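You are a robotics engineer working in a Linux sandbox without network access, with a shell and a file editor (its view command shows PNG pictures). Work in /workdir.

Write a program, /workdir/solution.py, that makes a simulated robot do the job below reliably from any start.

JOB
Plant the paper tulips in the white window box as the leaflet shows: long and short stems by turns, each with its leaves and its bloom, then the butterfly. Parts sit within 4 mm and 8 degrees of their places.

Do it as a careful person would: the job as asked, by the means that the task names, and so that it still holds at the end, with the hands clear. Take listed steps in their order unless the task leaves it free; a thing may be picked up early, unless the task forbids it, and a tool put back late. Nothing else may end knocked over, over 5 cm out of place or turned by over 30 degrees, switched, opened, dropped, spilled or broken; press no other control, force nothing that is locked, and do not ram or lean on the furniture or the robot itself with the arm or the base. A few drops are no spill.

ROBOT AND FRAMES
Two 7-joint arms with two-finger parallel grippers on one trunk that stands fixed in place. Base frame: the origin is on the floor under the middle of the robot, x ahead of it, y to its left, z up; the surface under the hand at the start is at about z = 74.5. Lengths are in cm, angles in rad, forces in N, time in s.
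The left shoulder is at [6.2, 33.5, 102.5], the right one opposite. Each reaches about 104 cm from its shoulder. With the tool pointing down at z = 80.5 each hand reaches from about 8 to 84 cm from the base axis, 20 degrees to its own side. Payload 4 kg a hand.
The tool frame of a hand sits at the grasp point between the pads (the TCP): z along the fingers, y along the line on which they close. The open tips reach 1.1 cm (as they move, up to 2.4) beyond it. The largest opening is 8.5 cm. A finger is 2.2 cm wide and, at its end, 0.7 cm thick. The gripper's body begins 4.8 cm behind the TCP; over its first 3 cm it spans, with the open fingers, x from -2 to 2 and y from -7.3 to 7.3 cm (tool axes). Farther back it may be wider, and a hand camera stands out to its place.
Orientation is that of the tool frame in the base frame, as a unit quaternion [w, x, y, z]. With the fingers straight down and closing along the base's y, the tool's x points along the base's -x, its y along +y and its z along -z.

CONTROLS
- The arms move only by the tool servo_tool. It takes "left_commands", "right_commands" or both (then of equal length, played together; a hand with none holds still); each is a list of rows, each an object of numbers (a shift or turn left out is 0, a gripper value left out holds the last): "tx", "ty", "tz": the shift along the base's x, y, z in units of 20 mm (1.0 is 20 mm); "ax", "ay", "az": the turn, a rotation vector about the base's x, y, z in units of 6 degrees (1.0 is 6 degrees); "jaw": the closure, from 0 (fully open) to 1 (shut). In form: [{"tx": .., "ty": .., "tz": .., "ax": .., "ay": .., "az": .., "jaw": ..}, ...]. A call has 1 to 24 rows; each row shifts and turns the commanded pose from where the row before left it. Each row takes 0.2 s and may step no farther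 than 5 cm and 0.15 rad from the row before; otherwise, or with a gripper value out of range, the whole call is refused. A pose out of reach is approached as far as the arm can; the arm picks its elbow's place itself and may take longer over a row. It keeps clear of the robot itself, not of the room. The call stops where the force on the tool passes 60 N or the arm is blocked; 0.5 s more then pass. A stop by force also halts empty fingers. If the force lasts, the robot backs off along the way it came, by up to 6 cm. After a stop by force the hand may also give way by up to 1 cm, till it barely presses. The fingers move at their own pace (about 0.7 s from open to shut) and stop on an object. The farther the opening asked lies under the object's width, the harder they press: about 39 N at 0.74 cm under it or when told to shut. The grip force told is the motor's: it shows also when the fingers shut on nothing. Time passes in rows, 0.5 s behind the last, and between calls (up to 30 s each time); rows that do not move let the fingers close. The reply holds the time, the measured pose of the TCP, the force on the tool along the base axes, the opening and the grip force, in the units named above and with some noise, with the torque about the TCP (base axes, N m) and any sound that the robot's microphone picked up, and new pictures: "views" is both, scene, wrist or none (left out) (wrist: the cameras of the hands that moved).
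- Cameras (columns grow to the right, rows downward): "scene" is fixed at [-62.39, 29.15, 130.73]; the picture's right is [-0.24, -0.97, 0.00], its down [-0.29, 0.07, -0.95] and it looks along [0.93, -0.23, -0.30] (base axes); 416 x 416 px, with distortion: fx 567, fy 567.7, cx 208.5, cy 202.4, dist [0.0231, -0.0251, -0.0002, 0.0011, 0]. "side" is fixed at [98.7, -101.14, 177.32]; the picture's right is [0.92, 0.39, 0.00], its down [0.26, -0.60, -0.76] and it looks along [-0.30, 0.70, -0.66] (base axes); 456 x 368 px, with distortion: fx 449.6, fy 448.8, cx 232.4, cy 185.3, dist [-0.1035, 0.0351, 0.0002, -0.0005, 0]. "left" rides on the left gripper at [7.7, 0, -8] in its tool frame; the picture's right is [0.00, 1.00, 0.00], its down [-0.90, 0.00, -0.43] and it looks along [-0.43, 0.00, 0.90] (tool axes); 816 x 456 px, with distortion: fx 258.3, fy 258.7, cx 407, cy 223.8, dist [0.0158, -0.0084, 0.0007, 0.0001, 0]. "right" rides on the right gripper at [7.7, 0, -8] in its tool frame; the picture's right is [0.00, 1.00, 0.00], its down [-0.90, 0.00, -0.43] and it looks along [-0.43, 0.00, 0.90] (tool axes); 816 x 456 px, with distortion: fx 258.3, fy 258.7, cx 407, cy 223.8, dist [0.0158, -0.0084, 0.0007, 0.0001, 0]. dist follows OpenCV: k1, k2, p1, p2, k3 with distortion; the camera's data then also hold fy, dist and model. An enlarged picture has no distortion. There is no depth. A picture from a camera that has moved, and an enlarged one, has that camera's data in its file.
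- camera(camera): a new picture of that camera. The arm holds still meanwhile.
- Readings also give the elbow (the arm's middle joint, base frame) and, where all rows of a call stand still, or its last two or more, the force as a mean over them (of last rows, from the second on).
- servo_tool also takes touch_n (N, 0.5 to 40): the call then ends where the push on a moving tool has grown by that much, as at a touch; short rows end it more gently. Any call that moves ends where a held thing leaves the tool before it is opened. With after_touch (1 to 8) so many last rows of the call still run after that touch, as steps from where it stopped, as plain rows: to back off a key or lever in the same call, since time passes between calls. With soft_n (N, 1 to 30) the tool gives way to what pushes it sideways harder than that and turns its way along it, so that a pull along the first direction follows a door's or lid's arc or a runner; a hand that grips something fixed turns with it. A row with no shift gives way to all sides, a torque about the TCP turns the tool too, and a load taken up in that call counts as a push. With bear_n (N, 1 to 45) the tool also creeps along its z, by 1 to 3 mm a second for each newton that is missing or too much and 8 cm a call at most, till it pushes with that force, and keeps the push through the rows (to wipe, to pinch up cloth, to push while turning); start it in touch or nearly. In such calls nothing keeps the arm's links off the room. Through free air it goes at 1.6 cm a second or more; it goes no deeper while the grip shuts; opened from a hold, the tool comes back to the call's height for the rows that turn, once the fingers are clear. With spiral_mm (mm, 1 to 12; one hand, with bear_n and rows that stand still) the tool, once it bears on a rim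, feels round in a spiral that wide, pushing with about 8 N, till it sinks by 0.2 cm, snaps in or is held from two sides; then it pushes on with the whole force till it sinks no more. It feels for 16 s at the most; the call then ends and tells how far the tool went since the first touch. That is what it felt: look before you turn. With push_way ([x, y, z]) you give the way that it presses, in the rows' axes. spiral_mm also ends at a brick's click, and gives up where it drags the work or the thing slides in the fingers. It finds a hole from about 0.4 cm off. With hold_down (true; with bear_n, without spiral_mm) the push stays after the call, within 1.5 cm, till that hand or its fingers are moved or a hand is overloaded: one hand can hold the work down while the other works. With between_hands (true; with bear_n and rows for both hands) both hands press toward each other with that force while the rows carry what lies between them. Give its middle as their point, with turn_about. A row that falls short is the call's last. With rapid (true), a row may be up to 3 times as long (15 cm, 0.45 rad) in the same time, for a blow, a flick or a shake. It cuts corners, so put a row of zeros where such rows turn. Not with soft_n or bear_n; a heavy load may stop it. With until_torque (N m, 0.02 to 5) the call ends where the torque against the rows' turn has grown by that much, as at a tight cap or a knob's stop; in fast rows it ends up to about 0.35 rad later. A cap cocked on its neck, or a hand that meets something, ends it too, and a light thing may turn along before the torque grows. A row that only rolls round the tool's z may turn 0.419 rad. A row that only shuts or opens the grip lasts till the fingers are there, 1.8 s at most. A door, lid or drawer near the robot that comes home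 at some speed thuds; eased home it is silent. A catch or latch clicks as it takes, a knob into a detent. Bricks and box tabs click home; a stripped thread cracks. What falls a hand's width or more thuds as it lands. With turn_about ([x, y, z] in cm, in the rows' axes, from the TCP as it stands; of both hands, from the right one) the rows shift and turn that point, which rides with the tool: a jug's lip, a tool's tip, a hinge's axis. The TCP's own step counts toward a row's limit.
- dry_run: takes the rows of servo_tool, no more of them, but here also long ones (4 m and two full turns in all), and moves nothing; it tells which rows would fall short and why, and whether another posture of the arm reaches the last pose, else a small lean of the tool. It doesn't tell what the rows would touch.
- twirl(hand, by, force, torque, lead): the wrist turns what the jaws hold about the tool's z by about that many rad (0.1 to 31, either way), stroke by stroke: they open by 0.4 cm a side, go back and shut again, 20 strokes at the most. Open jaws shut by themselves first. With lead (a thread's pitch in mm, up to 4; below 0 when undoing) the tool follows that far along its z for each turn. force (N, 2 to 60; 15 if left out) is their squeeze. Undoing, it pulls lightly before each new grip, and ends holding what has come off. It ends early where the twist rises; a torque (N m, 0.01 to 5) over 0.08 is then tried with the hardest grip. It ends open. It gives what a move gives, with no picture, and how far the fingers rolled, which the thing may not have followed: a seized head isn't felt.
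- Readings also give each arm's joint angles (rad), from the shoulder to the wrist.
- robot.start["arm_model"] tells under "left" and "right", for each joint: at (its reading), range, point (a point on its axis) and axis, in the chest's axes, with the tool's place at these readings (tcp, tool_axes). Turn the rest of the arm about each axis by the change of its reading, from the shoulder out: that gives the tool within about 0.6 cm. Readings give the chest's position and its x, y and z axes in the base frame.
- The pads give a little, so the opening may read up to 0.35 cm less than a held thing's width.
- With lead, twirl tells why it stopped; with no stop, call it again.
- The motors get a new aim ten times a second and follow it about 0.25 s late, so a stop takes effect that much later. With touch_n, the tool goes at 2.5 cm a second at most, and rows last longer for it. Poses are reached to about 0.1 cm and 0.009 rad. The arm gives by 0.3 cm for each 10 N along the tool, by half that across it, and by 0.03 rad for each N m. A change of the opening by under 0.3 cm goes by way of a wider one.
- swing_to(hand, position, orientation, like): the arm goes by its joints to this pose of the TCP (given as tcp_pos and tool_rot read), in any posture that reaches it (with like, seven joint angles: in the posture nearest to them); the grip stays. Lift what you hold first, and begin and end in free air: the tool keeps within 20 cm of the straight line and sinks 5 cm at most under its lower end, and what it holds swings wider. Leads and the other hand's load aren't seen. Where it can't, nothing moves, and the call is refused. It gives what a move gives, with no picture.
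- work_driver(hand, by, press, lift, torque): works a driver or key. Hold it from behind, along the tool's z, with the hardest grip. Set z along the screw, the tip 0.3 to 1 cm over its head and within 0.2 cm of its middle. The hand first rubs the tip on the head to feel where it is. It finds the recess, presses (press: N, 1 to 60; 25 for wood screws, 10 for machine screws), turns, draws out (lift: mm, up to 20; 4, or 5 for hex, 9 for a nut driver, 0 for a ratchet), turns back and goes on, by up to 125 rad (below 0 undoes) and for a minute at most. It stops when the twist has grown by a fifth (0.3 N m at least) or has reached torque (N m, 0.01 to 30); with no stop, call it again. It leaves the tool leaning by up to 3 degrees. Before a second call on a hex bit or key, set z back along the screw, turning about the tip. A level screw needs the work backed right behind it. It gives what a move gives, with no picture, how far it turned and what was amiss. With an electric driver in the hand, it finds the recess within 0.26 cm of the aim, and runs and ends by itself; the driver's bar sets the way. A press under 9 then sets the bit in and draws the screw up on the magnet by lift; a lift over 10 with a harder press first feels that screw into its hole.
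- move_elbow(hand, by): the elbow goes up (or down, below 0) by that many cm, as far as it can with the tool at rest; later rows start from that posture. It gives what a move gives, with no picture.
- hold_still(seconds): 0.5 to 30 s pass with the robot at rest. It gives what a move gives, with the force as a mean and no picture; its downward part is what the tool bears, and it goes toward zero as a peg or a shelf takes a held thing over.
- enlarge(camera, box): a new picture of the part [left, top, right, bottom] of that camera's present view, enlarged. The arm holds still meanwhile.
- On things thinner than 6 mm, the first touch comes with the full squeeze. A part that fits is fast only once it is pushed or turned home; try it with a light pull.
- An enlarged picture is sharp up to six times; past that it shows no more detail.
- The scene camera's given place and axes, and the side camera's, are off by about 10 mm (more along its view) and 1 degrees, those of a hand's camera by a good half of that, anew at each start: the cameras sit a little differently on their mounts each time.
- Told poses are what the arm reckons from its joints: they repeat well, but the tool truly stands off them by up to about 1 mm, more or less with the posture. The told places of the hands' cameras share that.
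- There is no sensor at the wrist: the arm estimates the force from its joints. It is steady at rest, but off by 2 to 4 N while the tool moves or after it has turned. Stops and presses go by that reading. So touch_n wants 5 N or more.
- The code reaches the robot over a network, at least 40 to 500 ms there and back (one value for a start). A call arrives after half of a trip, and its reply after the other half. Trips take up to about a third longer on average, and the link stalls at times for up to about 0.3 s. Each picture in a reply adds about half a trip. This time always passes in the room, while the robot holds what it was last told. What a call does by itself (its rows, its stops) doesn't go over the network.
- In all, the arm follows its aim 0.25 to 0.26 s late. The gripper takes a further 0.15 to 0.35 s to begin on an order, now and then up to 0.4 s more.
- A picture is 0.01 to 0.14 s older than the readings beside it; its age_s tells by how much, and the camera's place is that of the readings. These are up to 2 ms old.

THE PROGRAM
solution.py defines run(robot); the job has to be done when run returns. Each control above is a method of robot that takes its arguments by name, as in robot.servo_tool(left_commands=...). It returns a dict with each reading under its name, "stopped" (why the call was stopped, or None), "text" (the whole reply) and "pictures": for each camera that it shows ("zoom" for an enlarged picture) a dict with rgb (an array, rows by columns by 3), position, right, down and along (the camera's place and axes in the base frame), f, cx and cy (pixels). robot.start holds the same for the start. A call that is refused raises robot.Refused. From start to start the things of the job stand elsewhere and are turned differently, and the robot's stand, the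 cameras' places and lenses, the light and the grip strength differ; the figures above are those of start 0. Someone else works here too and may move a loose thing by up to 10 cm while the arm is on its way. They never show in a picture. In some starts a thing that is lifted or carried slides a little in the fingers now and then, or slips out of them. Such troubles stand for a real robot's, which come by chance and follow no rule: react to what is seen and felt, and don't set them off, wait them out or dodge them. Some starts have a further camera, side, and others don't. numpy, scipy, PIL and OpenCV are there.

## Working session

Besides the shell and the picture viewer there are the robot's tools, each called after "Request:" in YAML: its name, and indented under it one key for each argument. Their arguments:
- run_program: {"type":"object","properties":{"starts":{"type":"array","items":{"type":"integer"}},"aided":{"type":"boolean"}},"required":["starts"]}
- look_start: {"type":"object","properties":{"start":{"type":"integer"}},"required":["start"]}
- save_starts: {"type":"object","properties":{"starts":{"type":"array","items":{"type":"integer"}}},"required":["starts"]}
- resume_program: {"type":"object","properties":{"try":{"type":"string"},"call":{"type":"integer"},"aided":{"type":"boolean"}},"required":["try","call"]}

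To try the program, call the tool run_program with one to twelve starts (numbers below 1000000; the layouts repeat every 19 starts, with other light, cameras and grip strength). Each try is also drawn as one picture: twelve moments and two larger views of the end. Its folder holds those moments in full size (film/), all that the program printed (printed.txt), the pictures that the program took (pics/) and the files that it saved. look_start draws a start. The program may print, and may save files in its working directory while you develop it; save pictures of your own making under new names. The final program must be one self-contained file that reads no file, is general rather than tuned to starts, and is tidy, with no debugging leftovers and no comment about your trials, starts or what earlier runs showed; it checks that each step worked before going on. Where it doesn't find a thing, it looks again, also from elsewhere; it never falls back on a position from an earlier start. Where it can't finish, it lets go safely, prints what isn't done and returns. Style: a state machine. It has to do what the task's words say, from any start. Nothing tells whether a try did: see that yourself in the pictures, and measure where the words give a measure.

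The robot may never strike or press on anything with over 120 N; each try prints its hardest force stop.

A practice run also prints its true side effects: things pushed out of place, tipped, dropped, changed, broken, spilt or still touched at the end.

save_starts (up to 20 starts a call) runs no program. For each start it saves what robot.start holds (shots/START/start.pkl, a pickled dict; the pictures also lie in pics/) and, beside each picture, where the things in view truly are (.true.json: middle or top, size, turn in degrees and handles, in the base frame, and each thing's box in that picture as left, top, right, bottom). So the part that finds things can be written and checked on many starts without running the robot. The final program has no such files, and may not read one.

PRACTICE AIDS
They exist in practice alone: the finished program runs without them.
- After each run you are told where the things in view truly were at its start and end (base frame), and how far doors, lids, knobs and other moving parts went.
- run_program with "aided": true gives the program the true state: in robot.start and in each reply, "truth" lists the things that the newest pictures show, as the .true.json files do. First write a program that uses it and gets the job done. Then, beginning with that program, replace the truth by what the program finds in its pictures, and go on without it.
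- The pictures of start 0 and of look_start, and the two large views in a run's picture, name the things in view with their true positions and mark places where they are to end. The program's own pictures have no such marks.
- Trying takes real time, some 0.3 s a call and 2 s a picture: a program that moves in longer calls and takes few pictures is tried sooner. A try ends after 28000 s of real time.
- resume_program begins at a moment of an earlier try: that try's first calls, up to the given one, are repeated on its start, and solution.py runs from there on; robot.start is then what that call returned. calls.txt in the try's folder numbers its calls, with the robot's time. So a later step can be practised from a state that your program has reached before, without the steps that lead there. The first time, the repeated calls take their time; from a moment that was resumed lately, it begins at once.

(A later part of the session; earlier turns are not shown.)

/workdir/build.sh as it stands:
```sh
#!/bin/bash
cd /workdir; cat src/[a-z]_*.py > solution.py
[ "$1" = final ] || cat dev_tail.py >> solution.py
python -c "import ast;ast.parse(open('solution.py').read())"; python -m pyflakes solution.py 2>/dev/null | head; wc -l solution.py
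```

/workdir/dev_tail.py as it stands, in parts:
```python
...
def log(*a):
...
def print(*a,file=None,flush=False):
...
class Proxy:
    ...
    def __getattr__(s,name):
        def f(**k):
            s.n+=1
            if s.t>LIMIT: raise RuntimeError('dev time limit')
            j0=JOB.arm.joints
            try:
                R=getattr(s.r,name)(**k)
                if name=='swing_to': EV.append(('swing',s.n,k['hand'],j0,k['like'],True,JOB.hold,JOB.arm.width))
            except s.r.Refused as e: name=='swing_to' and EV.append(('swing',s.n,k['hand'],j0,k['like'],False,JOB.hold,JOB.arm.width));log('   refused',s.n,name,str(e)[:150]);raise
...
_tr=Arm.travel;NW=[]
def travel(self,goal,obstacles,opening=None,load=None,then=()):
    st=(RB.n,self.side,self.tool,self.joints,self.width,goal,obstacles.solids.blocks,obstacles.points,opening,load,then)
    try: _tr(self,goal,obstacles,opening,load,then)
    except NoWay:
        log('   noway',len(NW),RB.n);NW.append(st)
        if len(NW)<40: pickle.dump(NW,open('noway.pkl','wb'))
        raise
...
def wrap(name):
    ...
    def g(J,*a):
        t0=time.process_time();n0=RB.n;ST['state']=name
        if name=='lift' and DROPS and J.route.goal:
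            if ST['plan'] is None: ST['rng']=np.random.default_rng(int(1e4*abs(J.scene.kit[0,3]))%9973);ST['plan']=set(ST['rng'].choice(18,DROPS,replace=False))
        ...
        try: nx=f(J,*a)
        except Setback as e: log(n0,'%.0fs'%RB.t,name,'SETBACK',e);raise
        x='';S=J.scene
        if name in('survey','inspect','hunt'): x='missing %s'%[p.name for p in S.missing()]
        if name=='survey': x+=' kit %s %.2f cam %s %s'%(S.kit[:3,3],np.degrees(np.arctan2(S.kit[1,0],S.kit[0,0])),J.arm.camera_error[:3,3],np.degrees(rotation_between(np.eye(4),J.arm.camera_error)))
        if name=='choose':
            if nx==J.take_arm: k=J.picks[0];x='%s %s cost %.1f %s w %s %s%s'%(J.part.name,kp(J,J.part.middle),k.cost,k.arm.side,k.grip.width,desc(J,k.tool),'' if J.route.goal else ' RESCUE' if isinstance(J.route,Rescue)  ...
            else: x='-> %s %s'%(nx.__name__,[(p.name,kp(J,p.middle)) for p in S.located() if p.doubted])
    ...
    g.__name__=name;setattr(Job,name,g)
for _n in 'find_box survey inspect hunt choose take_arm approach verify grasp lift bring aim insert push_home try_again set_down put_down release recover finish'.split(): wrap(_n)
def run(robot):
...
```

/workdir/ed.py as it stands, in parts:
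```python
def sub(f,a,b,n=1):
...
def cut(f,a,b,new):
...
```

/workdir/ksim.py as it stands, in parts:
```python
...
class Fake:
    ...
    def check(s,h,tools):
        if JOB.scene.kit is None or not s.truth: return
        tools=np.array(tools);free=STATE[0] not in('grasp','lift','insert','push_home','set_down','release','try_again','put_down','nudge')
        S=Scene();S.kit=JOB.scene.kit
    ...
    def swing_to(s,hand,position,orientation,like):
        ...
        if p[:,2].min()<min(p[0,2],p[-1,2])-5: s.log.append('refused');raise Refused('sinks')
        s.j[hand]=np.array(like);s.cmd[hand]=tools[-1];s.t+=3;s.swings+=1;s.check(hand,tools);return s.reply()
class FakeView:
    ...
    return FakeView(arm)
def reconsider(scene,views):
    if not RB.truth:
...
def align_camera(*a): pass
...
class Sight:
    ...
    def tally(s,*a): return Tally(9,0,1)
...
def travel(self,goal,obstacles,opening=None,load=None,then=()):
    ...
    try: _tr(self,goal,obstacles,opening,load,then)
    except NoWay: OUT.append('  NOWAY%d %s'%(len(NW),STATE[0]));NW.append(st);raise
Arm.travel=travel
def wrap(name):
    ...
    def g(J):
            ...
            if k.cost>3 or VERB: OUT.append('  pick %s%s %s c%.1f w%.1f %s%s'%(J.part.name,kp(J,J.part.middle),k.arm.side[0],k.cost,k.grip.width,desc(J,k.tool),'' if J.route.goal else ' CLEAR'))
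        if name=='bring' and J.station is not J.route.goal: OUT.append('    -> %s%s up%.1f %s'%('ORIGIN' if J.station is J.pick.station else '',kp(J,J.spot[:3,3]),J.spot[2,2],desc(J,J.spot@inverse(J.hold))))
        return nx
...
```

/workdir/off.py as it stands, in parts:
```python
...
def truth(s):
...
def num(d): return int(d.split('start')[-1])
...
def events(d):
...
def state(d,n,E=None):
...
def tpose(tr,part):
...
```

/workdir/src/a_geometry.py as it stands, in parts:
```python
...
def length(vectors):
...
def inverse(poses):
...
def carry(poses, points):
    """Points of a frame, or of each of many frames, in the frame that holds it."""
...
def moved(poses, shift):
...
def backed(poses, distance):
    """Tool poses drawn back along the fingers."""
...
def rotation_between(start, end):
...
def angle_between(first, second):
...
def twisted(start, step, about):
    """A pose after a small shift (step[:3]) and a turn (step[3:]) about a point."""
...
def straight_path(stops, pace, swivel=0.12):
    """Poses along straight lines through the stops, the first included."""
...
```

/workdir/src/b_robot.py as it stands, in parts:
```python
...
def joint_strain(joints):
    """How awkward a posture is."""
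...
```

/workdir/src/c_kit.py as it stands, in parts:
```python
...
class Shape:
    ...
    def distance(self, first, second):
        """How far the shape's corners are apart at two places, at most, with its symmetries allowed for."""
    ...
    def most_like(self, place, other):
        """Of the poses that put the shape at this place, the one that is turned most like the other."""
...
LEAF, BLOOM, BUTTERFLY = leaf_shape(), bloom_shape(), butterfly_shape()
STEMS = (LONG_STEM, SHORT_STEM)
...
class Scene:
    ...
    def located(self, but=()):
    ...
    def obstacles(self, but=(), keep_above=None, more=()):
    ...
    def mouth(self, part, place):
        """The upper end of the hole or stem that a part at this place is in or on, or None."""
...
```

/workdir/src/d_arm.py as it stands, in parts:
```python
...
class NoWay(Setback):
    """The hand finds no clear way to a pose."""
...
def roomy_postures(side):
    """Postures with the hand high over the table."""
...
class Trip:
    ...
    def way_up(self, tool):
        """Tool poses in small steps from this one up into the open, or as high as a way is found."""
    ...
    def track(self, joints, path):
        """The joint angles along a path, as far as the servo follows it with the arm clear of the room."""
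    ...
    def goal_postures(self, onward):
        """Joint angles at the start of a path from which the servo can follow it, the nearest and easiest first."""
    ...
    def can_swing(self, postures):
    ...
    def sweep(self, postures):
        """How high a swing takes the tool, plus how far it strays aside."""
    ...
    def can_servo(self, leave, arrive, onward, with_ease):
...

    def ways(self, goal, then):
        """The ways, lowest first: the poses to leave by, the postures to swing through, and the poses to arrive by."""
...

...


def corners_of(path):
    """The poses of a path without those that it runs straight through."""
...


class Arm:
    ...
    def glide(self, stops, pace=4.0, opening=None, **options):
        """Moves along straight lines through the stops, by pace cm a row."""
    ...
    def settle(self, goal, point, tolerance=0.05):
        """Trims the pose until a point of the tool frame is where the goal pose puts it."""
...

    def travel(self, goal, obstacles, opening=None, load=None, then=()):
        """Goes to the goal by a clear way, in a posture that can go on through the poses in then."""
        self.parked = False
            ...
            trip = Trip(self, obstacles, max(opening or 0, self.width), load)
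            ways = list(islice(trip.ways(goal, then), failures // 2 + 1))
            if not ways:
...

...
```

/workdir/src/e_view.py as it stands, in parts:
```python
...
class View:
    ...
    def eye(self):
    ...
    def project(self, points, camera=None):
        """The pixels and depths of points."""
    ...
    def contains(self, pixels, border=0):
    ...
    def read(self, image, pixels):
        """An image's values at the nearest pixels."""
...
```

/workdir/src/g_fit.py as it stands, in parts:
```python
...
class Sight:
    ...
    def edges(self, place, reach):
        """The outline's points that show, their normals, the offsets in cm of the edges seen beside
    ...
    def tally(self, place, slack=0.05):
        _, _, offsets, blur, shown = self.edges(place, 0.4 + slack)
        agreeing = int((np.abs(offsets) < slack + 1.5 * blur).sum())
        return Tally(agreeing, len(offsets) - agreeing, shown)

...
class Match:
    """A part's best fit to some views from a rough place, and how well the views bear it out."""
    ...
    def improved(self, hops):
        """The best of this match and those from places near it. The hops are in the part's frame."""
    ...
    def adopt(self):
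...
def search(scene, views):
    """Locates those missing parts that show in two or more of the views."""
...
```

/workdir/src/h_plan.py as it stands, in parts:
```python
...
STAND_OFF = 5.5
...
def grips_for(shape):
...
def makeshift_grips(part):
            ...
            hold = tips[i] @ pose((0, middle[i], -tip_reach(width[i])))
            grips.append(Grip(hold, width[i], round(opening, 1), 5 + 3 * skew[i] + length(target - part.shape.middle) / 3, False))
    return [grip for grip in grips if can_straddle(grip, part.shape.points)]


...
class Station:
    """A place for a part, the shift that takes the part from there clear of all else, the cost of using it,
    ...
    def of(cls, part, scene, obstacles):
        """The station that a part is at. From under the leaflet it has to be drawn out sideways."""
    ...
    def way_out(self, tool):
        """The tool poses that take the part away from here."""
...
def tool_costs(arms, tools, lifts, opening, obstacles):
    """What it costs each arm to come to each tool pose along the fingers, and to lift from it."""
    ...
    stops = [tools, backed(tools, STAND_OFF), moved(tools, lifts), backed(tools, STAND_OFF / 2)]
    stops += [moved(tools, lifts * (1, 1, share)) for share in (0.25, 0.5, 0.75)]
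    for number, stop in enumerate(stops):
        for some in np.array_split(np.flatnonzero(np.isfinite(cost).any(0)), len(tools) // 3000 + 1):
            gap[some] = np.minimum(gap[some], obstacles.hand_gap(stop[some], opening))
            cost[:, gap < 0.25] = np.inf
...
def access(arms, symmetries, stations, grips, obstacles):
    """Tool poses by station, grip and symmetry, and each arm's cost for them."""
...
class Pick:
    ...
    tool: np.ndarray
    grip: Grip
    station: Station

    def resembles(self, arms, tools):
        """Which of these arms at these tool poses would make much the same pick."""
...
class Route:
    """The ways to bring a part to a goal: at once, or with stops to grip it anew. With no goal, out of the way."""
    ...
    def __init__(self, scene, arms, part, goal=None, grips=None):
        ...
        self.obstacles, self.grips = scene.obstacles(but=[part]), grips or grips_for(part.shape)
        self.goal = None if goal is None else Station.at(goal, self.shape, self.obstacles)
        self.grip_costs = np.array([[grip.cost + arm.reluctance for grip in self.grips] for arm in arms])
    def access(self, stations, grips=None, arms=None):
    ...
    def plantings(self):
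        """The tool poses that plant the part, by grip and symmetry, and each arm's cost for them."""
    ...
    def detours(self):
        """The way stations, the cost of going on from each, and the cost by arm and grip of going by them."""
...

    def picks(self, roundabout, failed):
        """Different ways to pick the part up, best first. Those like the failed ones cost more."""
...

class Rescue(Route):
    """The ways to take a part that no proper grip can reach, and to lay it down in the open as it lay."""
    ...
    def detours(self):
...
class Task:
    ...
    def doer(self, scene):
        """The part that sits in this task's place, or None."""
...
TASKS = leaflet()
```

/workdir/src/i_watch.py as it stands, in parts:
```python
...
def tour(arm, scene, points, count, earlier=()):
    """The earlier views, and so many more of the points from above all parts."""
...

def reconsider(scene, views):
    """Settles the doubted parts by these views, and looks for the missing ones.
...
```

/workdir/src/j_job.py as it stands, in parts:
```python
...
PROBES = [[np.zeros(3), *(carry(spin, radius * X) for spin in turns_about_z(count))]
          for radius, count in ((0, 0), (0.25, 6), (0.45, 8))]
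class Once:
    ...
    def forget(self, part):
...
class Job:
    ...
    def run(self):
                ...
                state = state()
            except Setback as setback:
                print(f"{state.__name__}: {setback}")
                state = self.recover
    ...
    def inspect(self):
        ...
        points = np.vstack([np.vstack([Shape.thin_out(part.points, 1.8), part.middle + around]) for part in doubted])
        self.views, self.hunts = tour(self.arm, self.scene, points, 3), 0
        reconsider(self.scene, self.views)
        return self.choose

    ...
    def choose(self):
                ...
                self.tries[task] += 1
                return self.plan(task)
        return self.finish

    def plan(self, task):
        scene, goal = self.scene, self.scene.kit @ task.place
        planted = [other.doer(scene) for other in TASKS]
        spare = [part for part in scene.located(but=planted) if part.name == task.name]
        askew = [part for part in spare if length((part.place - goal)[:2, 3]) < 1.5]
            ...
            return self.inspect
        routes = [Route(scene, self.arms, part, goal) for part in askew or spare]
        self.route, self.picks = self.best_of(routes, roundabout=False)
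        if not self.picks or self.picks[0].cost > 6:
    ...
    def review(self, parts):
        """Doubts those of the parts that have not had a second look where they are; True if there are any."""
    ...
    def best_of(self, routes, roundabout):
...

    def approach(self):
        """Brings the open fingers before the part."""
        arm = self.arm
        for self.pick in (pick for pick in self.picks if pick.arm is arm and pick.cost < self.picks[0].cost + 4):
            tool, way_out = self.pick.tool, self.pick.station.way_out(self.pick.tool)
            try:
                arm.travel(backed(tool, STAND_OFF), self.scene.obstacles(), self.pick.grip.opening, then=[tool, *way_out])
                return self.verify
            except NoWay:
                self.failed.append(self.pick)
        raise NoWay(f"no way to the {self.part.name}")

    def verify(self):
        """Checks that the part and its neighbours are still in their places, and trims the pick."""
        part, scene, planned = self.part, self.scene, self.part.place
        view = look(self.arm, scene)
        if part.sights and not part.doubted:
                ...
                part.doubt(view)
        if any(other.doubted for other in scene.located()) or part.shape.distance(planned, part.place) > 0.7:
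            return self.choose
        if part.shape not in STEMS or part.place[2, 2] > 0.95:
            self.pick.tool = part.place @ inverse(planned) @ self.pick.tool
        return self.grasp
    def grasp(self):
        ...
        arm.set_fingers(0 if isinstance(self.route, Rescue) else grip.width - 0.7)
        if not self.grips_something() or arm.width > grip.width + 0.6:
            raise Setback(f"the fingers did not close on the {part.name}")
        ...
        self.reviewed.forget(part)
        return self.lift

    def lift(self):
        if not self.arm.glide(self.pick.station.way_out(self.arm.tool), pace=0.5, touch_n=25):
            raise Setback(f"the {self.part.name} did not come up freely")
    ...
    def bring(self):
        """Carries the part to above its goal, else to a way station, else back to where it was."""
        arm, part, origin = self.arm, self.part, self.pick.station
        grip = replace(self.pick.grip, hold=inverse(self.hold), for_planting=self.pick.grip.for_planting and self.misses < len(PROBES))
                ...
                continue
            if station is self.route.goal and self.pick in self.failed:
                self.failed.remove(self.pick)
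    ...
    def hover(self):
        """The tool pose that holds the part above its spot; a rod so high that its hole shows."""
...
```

View /workdir/tmp/a.png

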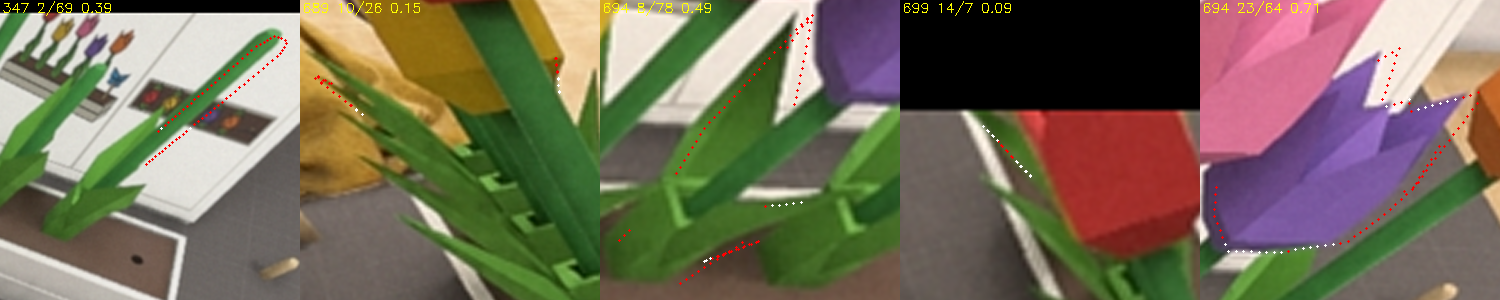

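```bash
cd /workdir && cat > t55.py <<'E'
exec(open('off.py').read())
def survey(d):
    E=events(d);L=open(d+'/log.txt').read().split('\n');n1=int(next(l for l in L if ' choose ' in l).split()[0])
    ns=[n for n in sorted(E) if n<=n1];S,_,_,_=state(d,min(n for n in E if n>n1),E);V=[state(d,n,E)[1] for n in ns]
    arm=types.SimpleNamespace(camera_error=E[min(n for n in E if n>n1)][6].copy(),side='right')
    for v in V: v.arm=arm
    return S,V,arm
def fmt(C): return np.r_[C[:3,3],np.degrees(rotation_between(np.eye(4),C))]
def errs(S,d):
    T=truth(num(d));return np.array([(tpose(T,p)[1]-p.place)[:3,3] for p in S.located() if p.shape in(LEAF,BLOOM) and p.place[2,2]>.99])
def score(S,V):
    T=[Sight(v,p,p.place,S).tally(p.place) for v in V for p in S.located()];return sum(t.agreeing for t in T)/sum(t.agreeing+t.failing for t in T)
if __name__=='__main__':
  for d in sys.argv[1:]:
    S,V,arm=survey(d);C0=arm.camera_error;e=errs(S,d);s0=score(S,V);T=truth(num(d))
    for p in S.located():
        if p.place[2,2]>.99 and length((tpose(T,p)[1]-p.place)[:3,3])<.6: p.place=tpose(T,p)[1]
    for _ in range(2): align_camera(arm,V,S)
    print(d[5:],fmt(C0),'true-mine',fmt(arm.camera_error)-fmt(C0),'err',np.median(np.abs(e),0),'score %.2f %.2f'%(s0,score(S,V)),flush=True)
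E
ls -d runs/01[4-7]_* | xargs -n 12 -P 2 env OMP_NUM_THREADS=1 timeout 550 python t55.py
```

```text
014_start0 [ 0.42  0.04  0.52 -0.36 -0.2  -0.55] true-mine [ 0.03  0.06  0.03  0.05 -0.02 -0.08] err [0.04 0.04 0.06] score 0.93 0.93
016_start1 [-0.22  0.19 -0.31  0.2  -0.09  0.22] true-mine [ 0.01 -0.04  0.05 -0.01 -0.01 -0.01] err [0.05 0.04 0.06] score 0.93 0.92
014_start11 [ 0.3   0.54 -0.1   0.19  0.24  0.31] true-mine [ 0.02  0.    0.15  0.06  0.01 -0.25] err [0.14 0.07 0.18] score 0.94 0.93
016_start2 [ 0.47  0.29 -0.44  0.51 -0.03  0.39] true-mine [-0.02  0.    0.    0.    0.04  0.01] err [0.04 0.06 0.05] score 0.93 0.92
014_start14 [ 0.31 -0.17 -0.58 -0.14 -0.05 -0.82] true-mine [-0.05  0.02  0.04  0.01  0.03 -0.02] err [0.02 0.07 0.04] score 0.93 0.92
016_start3 [-0.   -0.2   0.73  0.38  0.73 -0.23] true-mine [-0.03 -0.01  0.   -0.05  0.04 -0.03] err [0.02 0.05 0.03] score 0.94 0.94
014_start15 [ 0.18 -0.2  -1.05  0.1  -0.12  0.69] true-mine [ 0.02  0.09 -0.12  0.04  0.07  0.07] err [0.03 0.18 0.11] score 0.93 0.88
016_start5 [-0.02  0.16  0.51 -0.02 -0.16  0.09] true-mine [-0.01  0.04  0.03  0.04  0.01  0.02] err [0.02 0.03 0.04] score 0.93 0.93
014_start16 [ 0.01  0.04  0.15  0.26  0.25 -0.79] true-mine [ 0.02 -0.05  0.01 -0.15  0.03  0.1 ] err [0.02 0.14 0.07] score 0.92 0.88
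016_start6 [-0.19  0.59  1.67  0.12  0.21 -0.1 ] true-mine [-0.04  0.15  0.07 -0.   -0.04  0.09] err [0.24 0.1  0.1 ] score 0.87 0.77
014_start4 [ 0.34  0.19 -0.37 -0.39 -0.12  0.34] true-mine [ 0.    0.06  0.07  0.1   0.03 -0.02] err [0.06 0.03 0.05] score 0.92 0.91
016_start7 [-0.17 -0.36  1.19  0.63  0.4   0.48] true-mine [ 0.02  0.05 -0.04 -0.01 -0.05  0.02] err [0.06 0.04 0.03] score 0.91 0.89
015_start10 [ 0.35  0.7   0.66  0.09  0.28 -0.  ] true-mine [-0.21 -0.2  -0.12 -0.35  0.21  0.01] err [0.14 0.08 0.09] score 0.93 0.82
017_start1 [-0.23  0.18 -0.31  0.13 -0.07  0.18] true-mine [-0.02 -0.02  0.08  0.07  0.02  0.02] err [0.07 0.04 0.06] score 0.93 0.92
015_start12 [ 0.21  0.45 -0.08 -0.01  0.05  0.17] true-mine [-0.02 -0.03  0.02 -0.08 -0.06 -0.02] err [0.1  0.07 0.03] score 0.93 0.91
017_start17 [ 0.42 -0.09 -0.08  0.07 -0.04 -0.21] true-mine [-0.03 -0.05  0.   -0.1  -0.01 -0.01] err [0.08 0.08 0.03] score 0.93 0.91
015_start13 [ 0.19  0.19  0.8   0.28  0.56 -0.3 ] true-mine [-0.    0.07  0.08  0.14  0.03  0.  ] err [0.07 0.03 0.04] score 0.94 0.93
017_start18 [-0.2  -0.08 -0.4   0.2  -0.26  0.45] true-mine [-0.06 -0.01  0.08 -0.02  0.08 -0.15] err [0.04 0.03 0.12] score 0.93 0.93
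015_start4 [ 0.34  0.2  -0.35 -0.36 -0.12  0.34] true-mine [ 0.01  0.03  0.05  0.06  0.02 -0.02] err [0.05 0.03 0.05] score 0.91 0.90
017_start2 [ 0.47  0.27 -0.44  0.5  -0.03  0.37] true-mine [-0.01  0.01  0.01  0.02  0.03  0.02] err [0.04 0.06 0.04] score 0.93 0.92
015_start8 [ 0.19  0.12  0.52 -0.42  0.28  0.18] true-mine [-0.05  0.01  0.03  0.06  0.02  0.05] err [0.03 0.05 0.02] score 0.92 0.92
017_start3 [-0.01 -0.19  0.73  0.39  0.73 -0.18] true-mine [-0.01  0.    0.01 -0.03  0.01 -0.07] err [0.01 0.05 0.04] score 0.94 0.94
015_start9 [-0.   -0.11  0.45  0.15 -0.66  0.14] true-mine [-0.   -0.01  0.01 -0.04 -0.02 -0.03] err [0.07 0.07 0.05] score 0.93 0.92
017_start6 [-0.08  0.56  1.79 -0.02  0.14 -0.05] true-mine [-0.06 -0.07 -0.12 -0.28  0.    0.05] err [0.18 0.1  0.03] score 0.92 0.81
```

```bash
cd /workdir && cat > t56.py <<'E'
exec(open('t55.py').read().split("if __name__")[0])
def gather(S,V,reach):
    out=[]
    for i,v in enumerate(V):
        for k,p in enumerate(S.located()):
            if not v.contains(v.project(p.middle)[0]): continue
            pts,n,o,b,_=Sight(v,p,p.place,S).edges(p.place,reach);f=np.isfinite(o);pts,n,o,b=pts[f],n[f],o[f],b[f]
            q,dep=v.project(pts);out.append((i,k,pts,n,q+n*(o*v.focal/dep)[:,None],b*v.focal/dep))
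    return out
for d in sys.argv[1:]:
    S,V,arm=survey(d);T=truth(num(d));G=gather(S,V,.35);C0=arm.camera_error;P=S.located()
    tr=np.array([(tpose(T,p)[1]-p.place)[:3,3] if p.place[2,2]>.99 else np.zeros(3) for p in P])
    def res(x,use):
        x=x*use;C=C0@twisted(np.eye(4),x[:6],np.zeros(3));r=[]
        for i,k,pts,n,q,b in G:
            v=V[i];L=carry(inverse(moved(v.told@C,x[13+3*i:16+3*i])),pts+tr[k]+x[10:13]);u=L[:,:2]/L[:,2:];u=u*(1+x[6]+x[9]*(u**2).sum(1,keepdims=True))
            r.append(((v.centre+x[7:9]+v.focal*u-q)*n).sum(1)/b)
        return np.concatenate(r+[x[13:]/.01,x[:13]*1e-3])
    print(d[5:],'f',V[0].focal,V[0].centre,fmt(C0))
    for name,idx in (('pose',[]),('+shift',[10,11,12]),('+f',[6,10,11,12]),('+c',[6,7,8,10,11,12]),('+k',[6,7,8,9,10,11,12]),('views',[10,11,12,*range(13,13+3*len(V))])):
        use=np.zeros(13+3*len(V));use[:6]=1;use[idx]=1;free=np.flatnonzero(use)
        def full(y): x=np.zeros(len(use));x[free]=y;return x
        F=least_squares(lambda y:res(full(y),use),np.zeros(len(free)),loss='soft_l1',max_nfev=8);x=full(F.x)
        print('   %-7s cost %.0f'%(name,F.cost),x[:3],np.degrees(x[3:6]),'f%% %.2f c %s k %.4f shift %s'%(100*x[6],x[7:9],x[9],x[10:13]),'viewslack %.2f'%np.abs(x[13:]).max(),flush=True)
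E
(OMP_NUM_THREADS=1 timeout 500 python t56.py runs/017_start6 runs/017_start3 > tmp/a.txt &) ; OMP_NUM_THREADS=1 timeout 500 python t56.py runs/015_start10 runs/014_start15; sleep 5; cat tmp/a.txt
```

```text
015_start10 f 242.6 [406.9 222.7] [ 0.35  0.7   0.66  0.09  0.28 -0.  ]
   pose    cost 12087 [-0.16 -0.16 -0.11] [-0.28  0.15  0.  ] f% 0.00 c [0. 0.] k 0.0000 shift [0. 0. 0.] viewslack 0.00
   +shift  cost 5766 [-0.05 -0.03 -0.04] [-0.08  0.07 -0.07] f% 0.00 c [0. 0.] k 0.0000 shift [ 0.15 -0.06 -0.02] viewslack 0.00
   +f      cost 5761 [-0.05 -0.03 -0.01] [-0.08  0.06 -0.07] f% -0.12 c [0. 0.] k 0.0000 shift [ 0.15 -0.06 -0.02] viewslack 0.00
   +c      cost 5743 [-0.07 -0.04  0.  ] [-0.05  0.04 -0.07] f% -0.12 c [-0.3  -0.25] k 0.0000 shift [ 0.15 -0.06 -0.02] viewslack 0.00
   +k      cost 5696 [-0.07 -0.04  0.02] [-0.04  0.04 -0.07] f% -0.06 c [-0.28 -0.27] k -0.0010 shift [ 0.15 -0.07 -0.01] viewslack 0.00
   views   cost 4747 [-0.06 -0.02 -0.05] [-0.07  0.07 -0.08] f% 0.00 c [0. 0.] k 0.0000 shift [ 0.15 -0.07 -0.  ] viewslack 0.10
014_start15 f 242.6 [406.9 222.7] [ 0.18 -0.2  -1.05  0.1  -0.12  0.69]
   pose    cost 4903 [ 0.03  0.12 -0.1 ] [0.07 0.06 0.08] f% 0.00 c [0. 0.] k 0.0000 shift [0. 0. 0.] viewslack 0.00
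   +shift  cost 3100 [ 0.02 -0.01 -0.05] [-0.02 -0.04  0.11] f% 0.00 c [0. 0.] k 0.0000 shift [ 0.    0.16 -0.04] viewslack 0.00
   +f      cost 3098 [ 0.01 -0.01 -0.08] [-0.02 -0.03  0.11] f% 0.12 c [0. 0.] k 0.0000 shift [ 0.    0.16 -0.04] viewslack 0.00
   +c      cost 3069 [-0.04 -0.03 -0.06] [ 0.03 -0.08  0.1 ] f% 0.07 c [-0.56 -0.4 ] k 0.0000 shift [-0.    0.16 -0.05] viewslack 0.00
   +k      cost 3069 [-0.04 -0.03 -0.06] [ 0.03 -0.08  0.1 ] f% 0.07 c [-0.56 -0.4 ] k 0.0001 shift [-0.    0.16 -0.05] viewslack 0.00
   views   cost 2478 [ 0.04  0.04 -0.12] [ 0.04 -0.09  0.16] f% 0.00 c [0. 0.] k 0.0000 shift [0.   0.16 0.03] viewslack 0.13
017_start6 f 242.6 [406.9 222.7] [-0.08  0.56  1.79 -0.02  0.14 -0.05]
   pose    cost 6807 [-0.05 -0.08 -0.09] [-0.27 -0.    0.05] f% 0.00 c [0. 0.] k 0.0000 shift [0. 0. 0.] viewslack 0.00
   +shift  cost 3417 [-0.    0.   -0.06] [0.   0.01 0.03] f% 0.00 c [0. 0.] k 0.0000 shift [ 0.15 -0.07  0.09] viewslack 0.00
   +f      cost 3384 [-0.01  0.02 -0.2 ] [0.03 0.02 0.04] f% 0.48 c [0. 0.] k 0.0000 shift [ 0.15 -0.07  0.09] viewslack 0.00
   +c      cost 3360 [-0.05  0.   -0.2 ] [0.06 0.   0.03] f% 0.51 c [-0.51 -0.27] k 0.0000 shift [ 0.15 -0.08  0.09] viewslack 0.00
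   +k      cost 3355 [-0.05  0.   -0.19] [0.05 0.   0.03] f% 0.53 c [-0.5  -0.22] k -0.0006 shift [ 0.15 -0.08  0.09] viewslack 0.00
   views   cost 2866 [-0.01  0.03 -0.06] [0.05 0.01 0.02] f% 0.00 c [0. 0.] k 0.0000 shift [ 0.16 -0.07  0.1 ] viewslack 0.11
017_start3 f 242.6 [406.9 222.7] [-0.01 -0.19  0.73  0.39  0.73 -0.18]
   pose    cost 2490 [-0.01  0.    0.02] [-0.02  0.01 -0.07] f% 0.00 c [0. 0.] k 0.0000 shift [0. 0. 0.] viewslack 0.00
   +shift  cost 2231 [-0.    0.03 -0.04] [ 0.05 -0.   -0.05] f% 0.00 c [0. 0.] k 0.0000 shift [0.02 0.03 0.09] viewslack 0.00
   +f      cost 2230 [-0.    0.03 -0.04] [ 0.05 -0.   -0.05] f% -0.03 c [0. 0.] k 0.0000 shift [0.02 0.03 0.09] viewslack 0.00
   +c      cost 2220 [-0.03  0.02 -0.02] [ 0.07 -0.02 -0.06] f% -0.05 c [-0.32 -0.21] k 0.0000 shift [0.02 0.03 0.08] viewslack 0.00
   +k      cost 2212 [-0.03  0.02  0.01] [ 0.06 -0.04 -0.06] f% -0.06 c [-0.38 -0.15] k -0.0008 shift [0.02 0.03 0.08] viewslack 0.00
   views   cost 2166 [-0.    0.03 -0.02] [ 0.05  0.01 -0.05] f% 0.00 c [0. 0.] k 0.0000 shift [0.02 0.03 0.08] viewslack 0.04
```

```bash
cd /workdir && python - <<'E'
import glob,re,collections
C=collections.defaultdict(list)
for f in sorted(glob.glob('runs/01[4-7]_*/log.txt')):
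    w=None
    for l in open(f):
        m=re.search(r'choose (.*?) \[.* w ([\d.]+)',l)
        if m and 'cost' in l: w=(m[1].split()[-1],round(float(m[2]),2),'RESCUE' in l)
        m=re.search(r'grasp width ([\d.]+)',l)
        if m and w and not w[2]: C[w[:2]].append(float(m[1]))
for k,v in C.items(): print(k,len(v),sorted(collections.Counter(v).items()))
E
grep -h "grasp SETBACK\|lift SETBACK" runs/01[4-7]_*/log.txt | cut -d' ' -f3- | sort | uniq -c; cat ed.py; cp -r src src_017
```

```text
('stem', 1.0) 118 [(0.95, 2), (0.96, 2), (0.97, 2), (0.99, 61), (1.0, 31), (1.01, 20)]
('pair', 2.55) 149 [(2.48, 1), (2.51, 1), (2.52, 2), (2.53, 2), (2.54, 2), (2.55, 50), (2.56, 67), (2.57, 23), (2.6, 1)]
('pair', 0.7) 38 [(0.39, 1), (0.44, 1), (0.47, 1), (0.48, 1), (0.56, 1), (0.59, 1), (0.64, 1), (0.68, 1), (0.69, 2), (0.71, 4), (0.72, 1), (0.75, 2), (0.76, 13), (0.77, 2), (0.78, 5), (1.16, 1)]
('bloom', 3.55) 116 [(3.44, 1), (3.47, 2), (3.48, 1), (3.51, 4), (3.52, 24), (3.53, 4), (3.55, 9), (3.56, 13), (3.57, 2), (3.58, 4), (3.59, 1), (3.6, 36), (3.61, 4), (3.63, 5), (3.64, 3), (3.65, 3)]
('butterfly', 0.8) 37 [(0.76, 1), (0.77, 1), (0.78, 2), (0.79, 2), (0.8, 18), (0.81, 11), (0.82, 2)]
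      1 grasp SETBACK the fingers did not close on the butterfly
      1 grasp SETBACK the fingers met something before the butterfly
      2 lift SETBACK the butterfly did not come up freely
      4 lift SETBACK the leaf pair does not show in the fingers
      1 lift SETBACK the short stem did not come up freely
def sub(f,a,b,n=1):
    f='/workdir/'+f;s=open(f).read();assert s.count(a)>=1,(f,a);open(f,'w').write(s.replace(a,b) if n==0 else s.replace(a,b,n))
def cut(f,a,b,new):
    f='/workdir/'+f;s=open(f).read();i=s.index(a);j=s.index(b,i) if b else len(s);open(f,'w').write(s[:i]+new+s[j:])
```

```bash
cd /workdir && cat > e1.py <<'E'
from ed import *
D,G,H,I,J=['src/'+n+'.py' for n in 'd_arm g_fit h_plan i_watch j_job'.split()]
# --- low carries
cut(D,'    def ways(self, goal, then):','def corners_of','''    def ways(self, goal, then, low):
        """The ways, lowest first: the poses to leave by, the postures to swing through, and the poses to arrive by.
        A load goes aslant where it can, so that it is not high up near the table's edge."""
        def up_to(way, height):
            return way[:np.searchsorted(way[:, 2, 3], height - 0.1) + 1]

        start, onward = self.arm.tool, straight_path([goal, *then], 2.0)
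        if self.can_servo(start[None], goal[None], onward, with_ease=True):
            yield start[None], [], goal[None]
        ends = self.goal_postures(onward)
        if not ends:
            return
        out, into = self.way_up(start), self.way_up(goal)
        firsts = np.vstack([self.arm.joints, self.track(self.arm.joints, out)[1:]])
        lasts = [np.vstack([end, self.track(end, into)[1:]]) for end in ends]
        heights = np.unique(np.minimum(max(start[2, 3], goal[2, 3]) + np.array([0, 4, 9, 15, 22, 40]), self.TOP))
        rises, unease = ([], 25) if self.load is None else ([0, 4, 9], 6)
        options = []
        for height in heights:
            leave, arrive = up_to(out[:len(firsts)], height), up_to(into, height)
            swings = [[firsts[len(leave) - 1], last[len(arrive) - 1]] for last in lasts if len(last) >= len(arrive)]
            options += [(self.sweep(swing) + 4 + joint_strain(swing[1]), leave, swing, arrive, True) for swing in swings]
            for top, with_ease in product({height, *np.minimum(start[2, 3] + rises, height)}, (True, False)):
                options.append(((top + height) / 2 + unease * (not with_ease), up_to(leave, top), [], arrive, with_ease))
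        for height, leave, swing, arrive, with_ease in sorted(options, key=lambda option: option[0]):
            if low and height > heights[0] + 14:
                return
            if self.can_swing(swing) if swing else self.can_servo(leave, arrive, onward, with_ease):
                yield leave, swing, arrive
        for count, last in product(() if low else (1, 2), lasts):
            chains = ([firsts[-1], *stops, last[-1]] for stops in product(roomy_postures(self.side), repeat=count))
            for swing in filter(self.can_swing, sorted(chains, key=lambda swing: length(np.diff(swing, axis=0)).sum())[:300]):
                yield out[:len(firsts)], swing, into[:len(last)]


''')
sub(D,'''load=None, then=()):
        """Goes to the goal by a clear way, in a posture that can go on through the poses in then."""''','''load=None, then=(), low=False):
        """Goes to the goal by a clear way, if asked by a low one, in a posture that can go on through the poses in then."""''')
sub(D,'trip.ways(goal, then)','trip.ways(goal, then, low)')
# --- tally: obliqueness
sub(G,'''        _, _, offsets, blur, shown = self.edges(place, 0.4 + slack)
        agreeing = int((np.abs(offsets) < slack + 1.5 * blur).sum())''','''        points, _, offsets, blur, shown = self.edges(place, 0.4 + 1.5 * slack)
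        stretch = length(points - self.view.eye) / self.view.project(points)[1]
        agreeing = int((np.abs(offsets) < slack * stretch + 1.5 * blur).sum())''')
# --- sideways way out
sub(H,'''    stops += [moved(tools, lifts * (1, 1, share)) for share in (0.25, 0.5, 0.75)]
''','''    stops += [moved(tools, lifts * (1, 1, share)) for share in (0.25, 0.5, 0.75)]
    if lifts[:, :2].any():
        stops += [moved(tools, lifts * (share, share, 0) + 0.7 * Z) for share in np.linspace(0.1, 1, 10)]
''')
sub(H,'5 + 3 * skew[i] + length','3 + width[i] + 3 * skew[i] + length')
cut(H,'    def picks(self, roundabout, failed):','class Rescue','''    def onward_costs(self, tools, roundabout):
        """The cost of the rest of the way from picks at these tool poses, by arm, grip and symmetry."""
        onward = np.full((len(self.arms), *tools.shape[:2]), np.inf)
        if self.goal:
            turning = angle_between(tools[:, :, None], self.plantings[0][:, None]) / 300
            onward = (self.plantings[1][:, :, None] + turning).min(-1)
        return np.minimum(onward, self.detours[2][..., None] + 0.6) if roundabout else onward

    def picks(self, roundabout, failed):
        """Different ways to pick the part up, best first. Those like the failed ones cost more."""
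        tools, cost = (values.squeeze(axis) for values, axis in zip(self.access([self.origin]), (0, 1)))
        total = cost + self.grip_costs[..., None] + self.onward_costs(tools, roundabout and np.isfinite(cost).any())
        for pick in failed:
            total += 5 * pick.resembles(self.arms, tools)
        picks = []
        while len(picks) < 8 and np.isfinite(total).any():
            a, g, s = np.unravel_index(total.argmin(), total.shape)
            picks.append(Pick(total[a, g, s], self.arms[a], tools[g, s], self.grips[g]))
            total[picks[-1].resembles(self.arms, tools)] = np.inf
        return picks

    def drops(self, arm, grip, tool):
        """Lists of stations to put the part at, each with a tool pose, best first: the goal, then the way stations."""
        def options(stations, onward, count):
            tools, cost = self.access(stations, [grip], [arm])
            total = cost[0, :, 0] + np.c_[onward] + angle_between(tools[:, 0], tool) / 200
            best = np.unravel_index(np.argsort(total, axis=None)[:min(np.isfinite(total).sum(), count)], total.shape)
            return [(stations[i], tools[i, 0, s]) for i, s in zip(*best)]

        if self.goal and grip.for_planting:
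            yield options([self.goal], [0], 6)
        if self.detours[0]:
            yield options(*self.detours[:2], 8)

    def sequels(self, pick):
        """Series of tool poses that take the part from a pick all the way to a station."""
        for station, tool in next(filter(None, self.drops(pick.arm, pick.grip, pick.tool)), [])[:3]:
            yield [*self.origin.way_out(pick.tool), moved(tool, station.lift + 2 * Z), tool]


class Twist(Route):
    """The ways to set a part straight while it stays on its stem or in its hole."""

    def __init__(self, scene, arms, part, goal):
        super().__init__(scene, arms, part, goal, [grip for grip in grips_for(part.shape) if grip.for_planting])
        self.origin = Station(part.place, np.zeros(3))

    def places(self):
        return straight_path([self.part.place, self.shape.most_like(self.goal.place, self.part.place)], 0.5, 0.15)

    def onward_costs(self, tools, roundabout):
        places = self.places()[1:]
        cost = self.access([Station(place, np.zeros(3)) for place in places])[1]
        return (np.maximum.accumulate(cost, 1) + angle_between(places, places[-1])[:, None, None] / 4).min(1)

    def course(self, pick, tool):
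        """The tool poses that take the part from where it is toward the goal, as far as they are clear."""
        tools = self.places() @ inverse(self.part.place) @ tool
        cost = tool_costs([pick.arm], tools[1:], np.zeros((len(tools) - 1, 3)), pick.grip.opening, self.obstacles)[0]
        return list(tools[:1 + np.argmin([*np.isfinite(cost), False])])

    def sequels(self, pick):
        yield self.course(pick, pick.tool)


''')
sub(H,'''    grip: Grip
    station: Station
''','''    grip: Grip
''')
sub(H,'''        self.goal = None if goal is None''','''        self.origin = Station.of(part, scene, self.obstacles)
        self.goal = None if goal is None''')
# --- reconsider
cut(I,'def reconsider(scene, views):',None,'''def is_still_seated(part, views, scene):
    """Whether a part that was in a hole or on a stem may be taken to be there, if a little off."""
    tallies = [Sight(view, part, part.place, scene).tally(part.place, 0.45) for view in views]
    return scene.mouth(part, part.place) is not None and sum(t.confirms for t in tallies) >= sum(t.refutes for t in tallies)


def reseat(part, views, scene):
    """Gives a seated part another turn or height only where the views bear that out much better."""
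    sights = [Sight(view, part, part.place, scene) for view in views]
    former = sum(tally.agreeing - tally.failing for tally in (sight.tally(part.place) for sight in sights))
    match = Match(part, part.place, views, scene)
    if part.shape not in STEMS and not match.convinces:
        match = match.improved(np.outer(np.arange(0.4, 2 * np.pi / len(part.shape.symmetries) - 0.2, 0.4), np.eye(6)[5]))
    if match.passes and match.score > former + 25:
        match.adopt()
    elif not part.sights:
        part.sights = [sight for sight in sights if sight.tally(part.place, 0.2).confirms][-6:]


def reconsider(scene, views, doubted=()):
    """Settles the doubted parts by these views, and looks for the missing ones.
    A loose part that fits poorly where it was is searched for afresh."""
    fallbacks = []
    for part in doubted:
        former, part.doubted = part.place, False
        if is_still_seated(part, views, scene):
            reseat(part, views, scene)
        elif (match := Match(part, former, views, scene)).convinces:
            match.adopt()
        else:
            part.place, part.sights = None, []
            fallbacks.append(match)
        if part.place is None or part.shape.distance(part.place, former) > 0.4:
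            part.alarms = []
    missing = scene.missing()
    search(scene, views)
    for match in fallbacks:
        if match.part.place is None and match.passes and all(length(match.middle - other.middle) > 2 for other in scene.located()):
            match.adopt()
    for part in missing:
        if part.place is not None:
            Match(part, part.place, views, scene).adopt()


''')
# --- job
sub(J,'''            except Setback as setback:
                print(f"{state.__name__}: {setback}")''','''            except (Setback, ValueError, LookupError) as setback:
                print(f"{state.__name__}: {setback}")''')
sub(J,'''        self.views, self.hunts = tour(self.arm, self.scene, points, 3), 0
        reconsider(self.scene, self.views)
        return''','''        self.views = tour(self.arm, self.scene, points, 3 + len(doubted) // 5)
        reconsider(self.scene, self.views, doubted)
        if any(part.place is None for part in doubted):
            self.hunts = 0
        return''')
sub(J,'''                return self.plan(task)
        return self.finish
''','''                return self.plan(task)
        return self.inspect if self.review(self.planted()) else self.finish

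    def planted(self):
        return [part for part in (task.doer(self.scene) for task in TASKS) if part]
''')
sub(J,'''        scene, goal = self.scene, self.scene.kit @ task.place
        planted = [other.doer(scene) for other in TASKS]
''','''        scene, goal, planted = self.scene, self.scene.kit @ task.place, self.planted()
''')
sub(J,'''        routes = [Route(scene, self.arms, part, goal) for part in askew or spare]
''','''        seated = [part for part in askew if scene.mouth(part, part.place) is not None and abs((part.place - goal)[2, 3]) < 1.5]
        self.route, self.picks = self.best_of([Twist(scene, self.arms, part, goal) for part in seated], roundabout=False)
        if self.picks:
            return self.take_arm
        routes = [Route(scene, self.arms, part, goal) for part in askew or spare]
''')
cut(J,'    def approach(self):','    def verify(self):','''    def approach(self):
        """Brings the open fingers before the part, by choice in a posture that can carry it all the way."""
        arm, route = self.arm, self.route
        picks = [pick for pick in self.picks if pick.arm is arm and pick.cost < self.picks[0].cost + 4]
        whole = ((pick, sequel) for pick in picks if pick.cost < picks[0].cost + 1 for sequel in route.sequels(pick))
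        for self.pick, sequel in chain(whole, [(pick, None) for pick in picks]):
            tool = self.pick.tool
            try:
                arm.travel(backed(tool, STAND_OFF), self.scene.obstacles(), self.pick.grip.opening,
                           then=[tool, *(sequel or route.origin.way_out(tool))])
                return self.verify
            except NoWay:
                self.failed += [] if sequel else [self.pick]
        raise NoWay(f"no way to the {self.part.name}")

''')
sub(J,'''part.shape.distance(planned, part.place) > 0.7:
            return self.choose''','''part.shape.distance(planned, part.place) > 0.7:
            self.foreseen.forget(part)
            self.cleared.forget(part)
            return self.choose''')
sub(J,'arm.width > grip.width + 0.6:','arm.width > grip.width + 0.3:')
sub(J,'''        return self.lift

    def lift(self):
        if not self.arm.glide(self.pick.station.way_out''','''        return self.twist if isinstance(self.route, Twist) else self.lift

    def twist(self):
        """Turns the part where it sits, and presses it home."""
        arm, course = self.arm, self.route.course(self.pick, self.arm.tool)
        if arm.glide(course, pace=0.7, touch_n=10):
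            arm.settle(course[-1], self.hold[:3, 3], 0.1)
        self.station = self.route.origin
        return self.release

    def lift(self):
        if not self.arm.glide(self.route.origin.way_out''')
cut(J,'        arm, part, origin = self.arm, self.part, self.pick.station','            if station is self.route.goal and','''        arm, part, origin = self.arm, self.part, self.route.origin
        grip = replace(self.pick.grip, hold=inverse(self.hold), for_planting=self.pick.grip.for_planting and self.misses < len(PROBES))
        load = carry(self.hold, part.shape.points)
        lists = chain(self.route.drops(arm, grip, arm.tool) if self.mishaps < 2 else [], [[(origin, origin.place @ grip.hold)]])
        for low, (station, tool) in (option for drops in lists for option in product((True, False), drops)):
            self.station, self.spot = station, tool @ self.hold
            try:
                arm.travel(self.hover(), self.route.obstacles, load=load, then=[tool, backed(tool, STAND_OFF)], low=low)
            except NoWay:
                continue
''')
sub(J,'"""Turns the part where it sits, and presses it home."""','"""Sets the part straight where it sits."""')
for f in ('dev_tail.py','ksim.py'):
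    sub(f,'load=None,then=()):','load=None,then=(),low=False):');sub(f,'_tr(self,goal,obstacles,opening,load,then)','_tr(self,goal,obstacles,opening,load,then,low)')
    sub(f,"grasp lift bring","grasp twist lift bring")
sub('dev_tail.py',"    except NoWay:\n        log('   noway'","    except NoWay:\n        if low or len(then)>3 or load is None and len(then)>2: raise\n        log('   noway'")
sub('ksim.py',"except NoWay: OUT.append(","except NoWay: low or len(then)>2 or OUT.append(")
sub('ksim.py',"J.station is J.pick.station","J.station is J.route.origin")
sub('ksim.py',"def reconsider(scene,views):","def reconsider(scene,views,doubted=()):")
sub('ksim.py',"'grasp','lift',","'grasp','twist','lift',")
sub('ksim.py',"s.swings+=1;","s.swings+=1;s.log+=['heldswing']*bool(s.held);")
sub('dev_tail.py',"raise RuntimeError('dev time limit')","raise RuntimeError('dev time limit')")
sub('dev_tail.py',"""'SETBACK',e);raise
""","""'SETBACK',e);raise
        except (ValueError,LookupError): log('BUG',traceback.format_exc());raise
""")
sub('dev_tail.py',"'' if J.route.goal else ' RESCUE'","' TWIST' if isinstance(J.route,Twist) else '' if J.route.goal else ' RESCUE'")
sub('dev_tail.py',"and DROPS and J.route.goal:","and DROPS and J.route.goal:")
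E
python e1.py && ./build.sh && (OMP_NUM_THREADS=1 timeout 500 python ksim.py 3 17 1 > tmp/a.txt 2>&1 &) ; OMP_NUM_THREADS=1 timeout 500 python ksim.py 18 6 5 2>&1 | cut -c1-220; sleep 20; cut -c1-220 tmp/a.txt
```

```text
2573 solution.py
OK  L18 picks 17 t 679 swings 29 gap (0.65, 'push_home', 'leaf pair') carry n 677 z 19/34 off 0.00 cpu 73 {'heldswing': 2}
  pick butterfly[  7 -10   1] r c7.9 w0.8 t20 a20
    -> [ 24 -12   1] up0.1 t20 a32
  pick butterfly[ 17 -11   1] r c3.7 w0.8 t50 a-1
OK  L6 picks 17 t 647 swings 11 gap (0.66, 'push_home', 'leaf pair') carry n 667 z 19/37 off 0.00 cpu 63 {'refused': 3}
  pick butterfly[-19  -5   1] l c13.5 w0.8 t14 a-100
    -> [-14  -6   0] up1.0 t70 a-44
OK  L5 picks 18 t 640 swings 10 gap (0.63, 'push_home', 'leaf pair') carry n 647 z 18/37 off 0.00 cpu 74 {'refused': 4}
  pick leaf pair[44 -3  3] r c6.9 w0.7 t36 a63
    -> [ 14 -10   0] up1.0 t36 a58
  pick butterfly[-19  -7   1] r c9.6 w0.8 t35 a85
    -> [-14 -16   0] up1.0 t49 a-15
OK  L3 picks 17 t 705 swings 31 gap (0.28, 'grasp', 'leaf pair') carry n 721 z 20/34 off 0.00 cpu 73 {'heldswing': 3}
  pick butterfly[-18  -7   1] l c16.1 w0.8 t20 a-43
    -> [-14  -6   0] up1.0 t70 a150
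OK  L17 picks 18 t 671 swings 14 gap (0.63, 'push_home', 'leaf pair') carry n 702 z 18/36 off 0.00 cpu 86 
  pick leaf pair[45 -3  3] r c7.0 w0.7 t36 a86
    -> [35 -8  0] up1.0 t36 a58
  pick butterfly[-22   3   0] l c14.4 w0.8 t18 a-63
    -> [-14  -6   0] up1.0 t70 a-44
```

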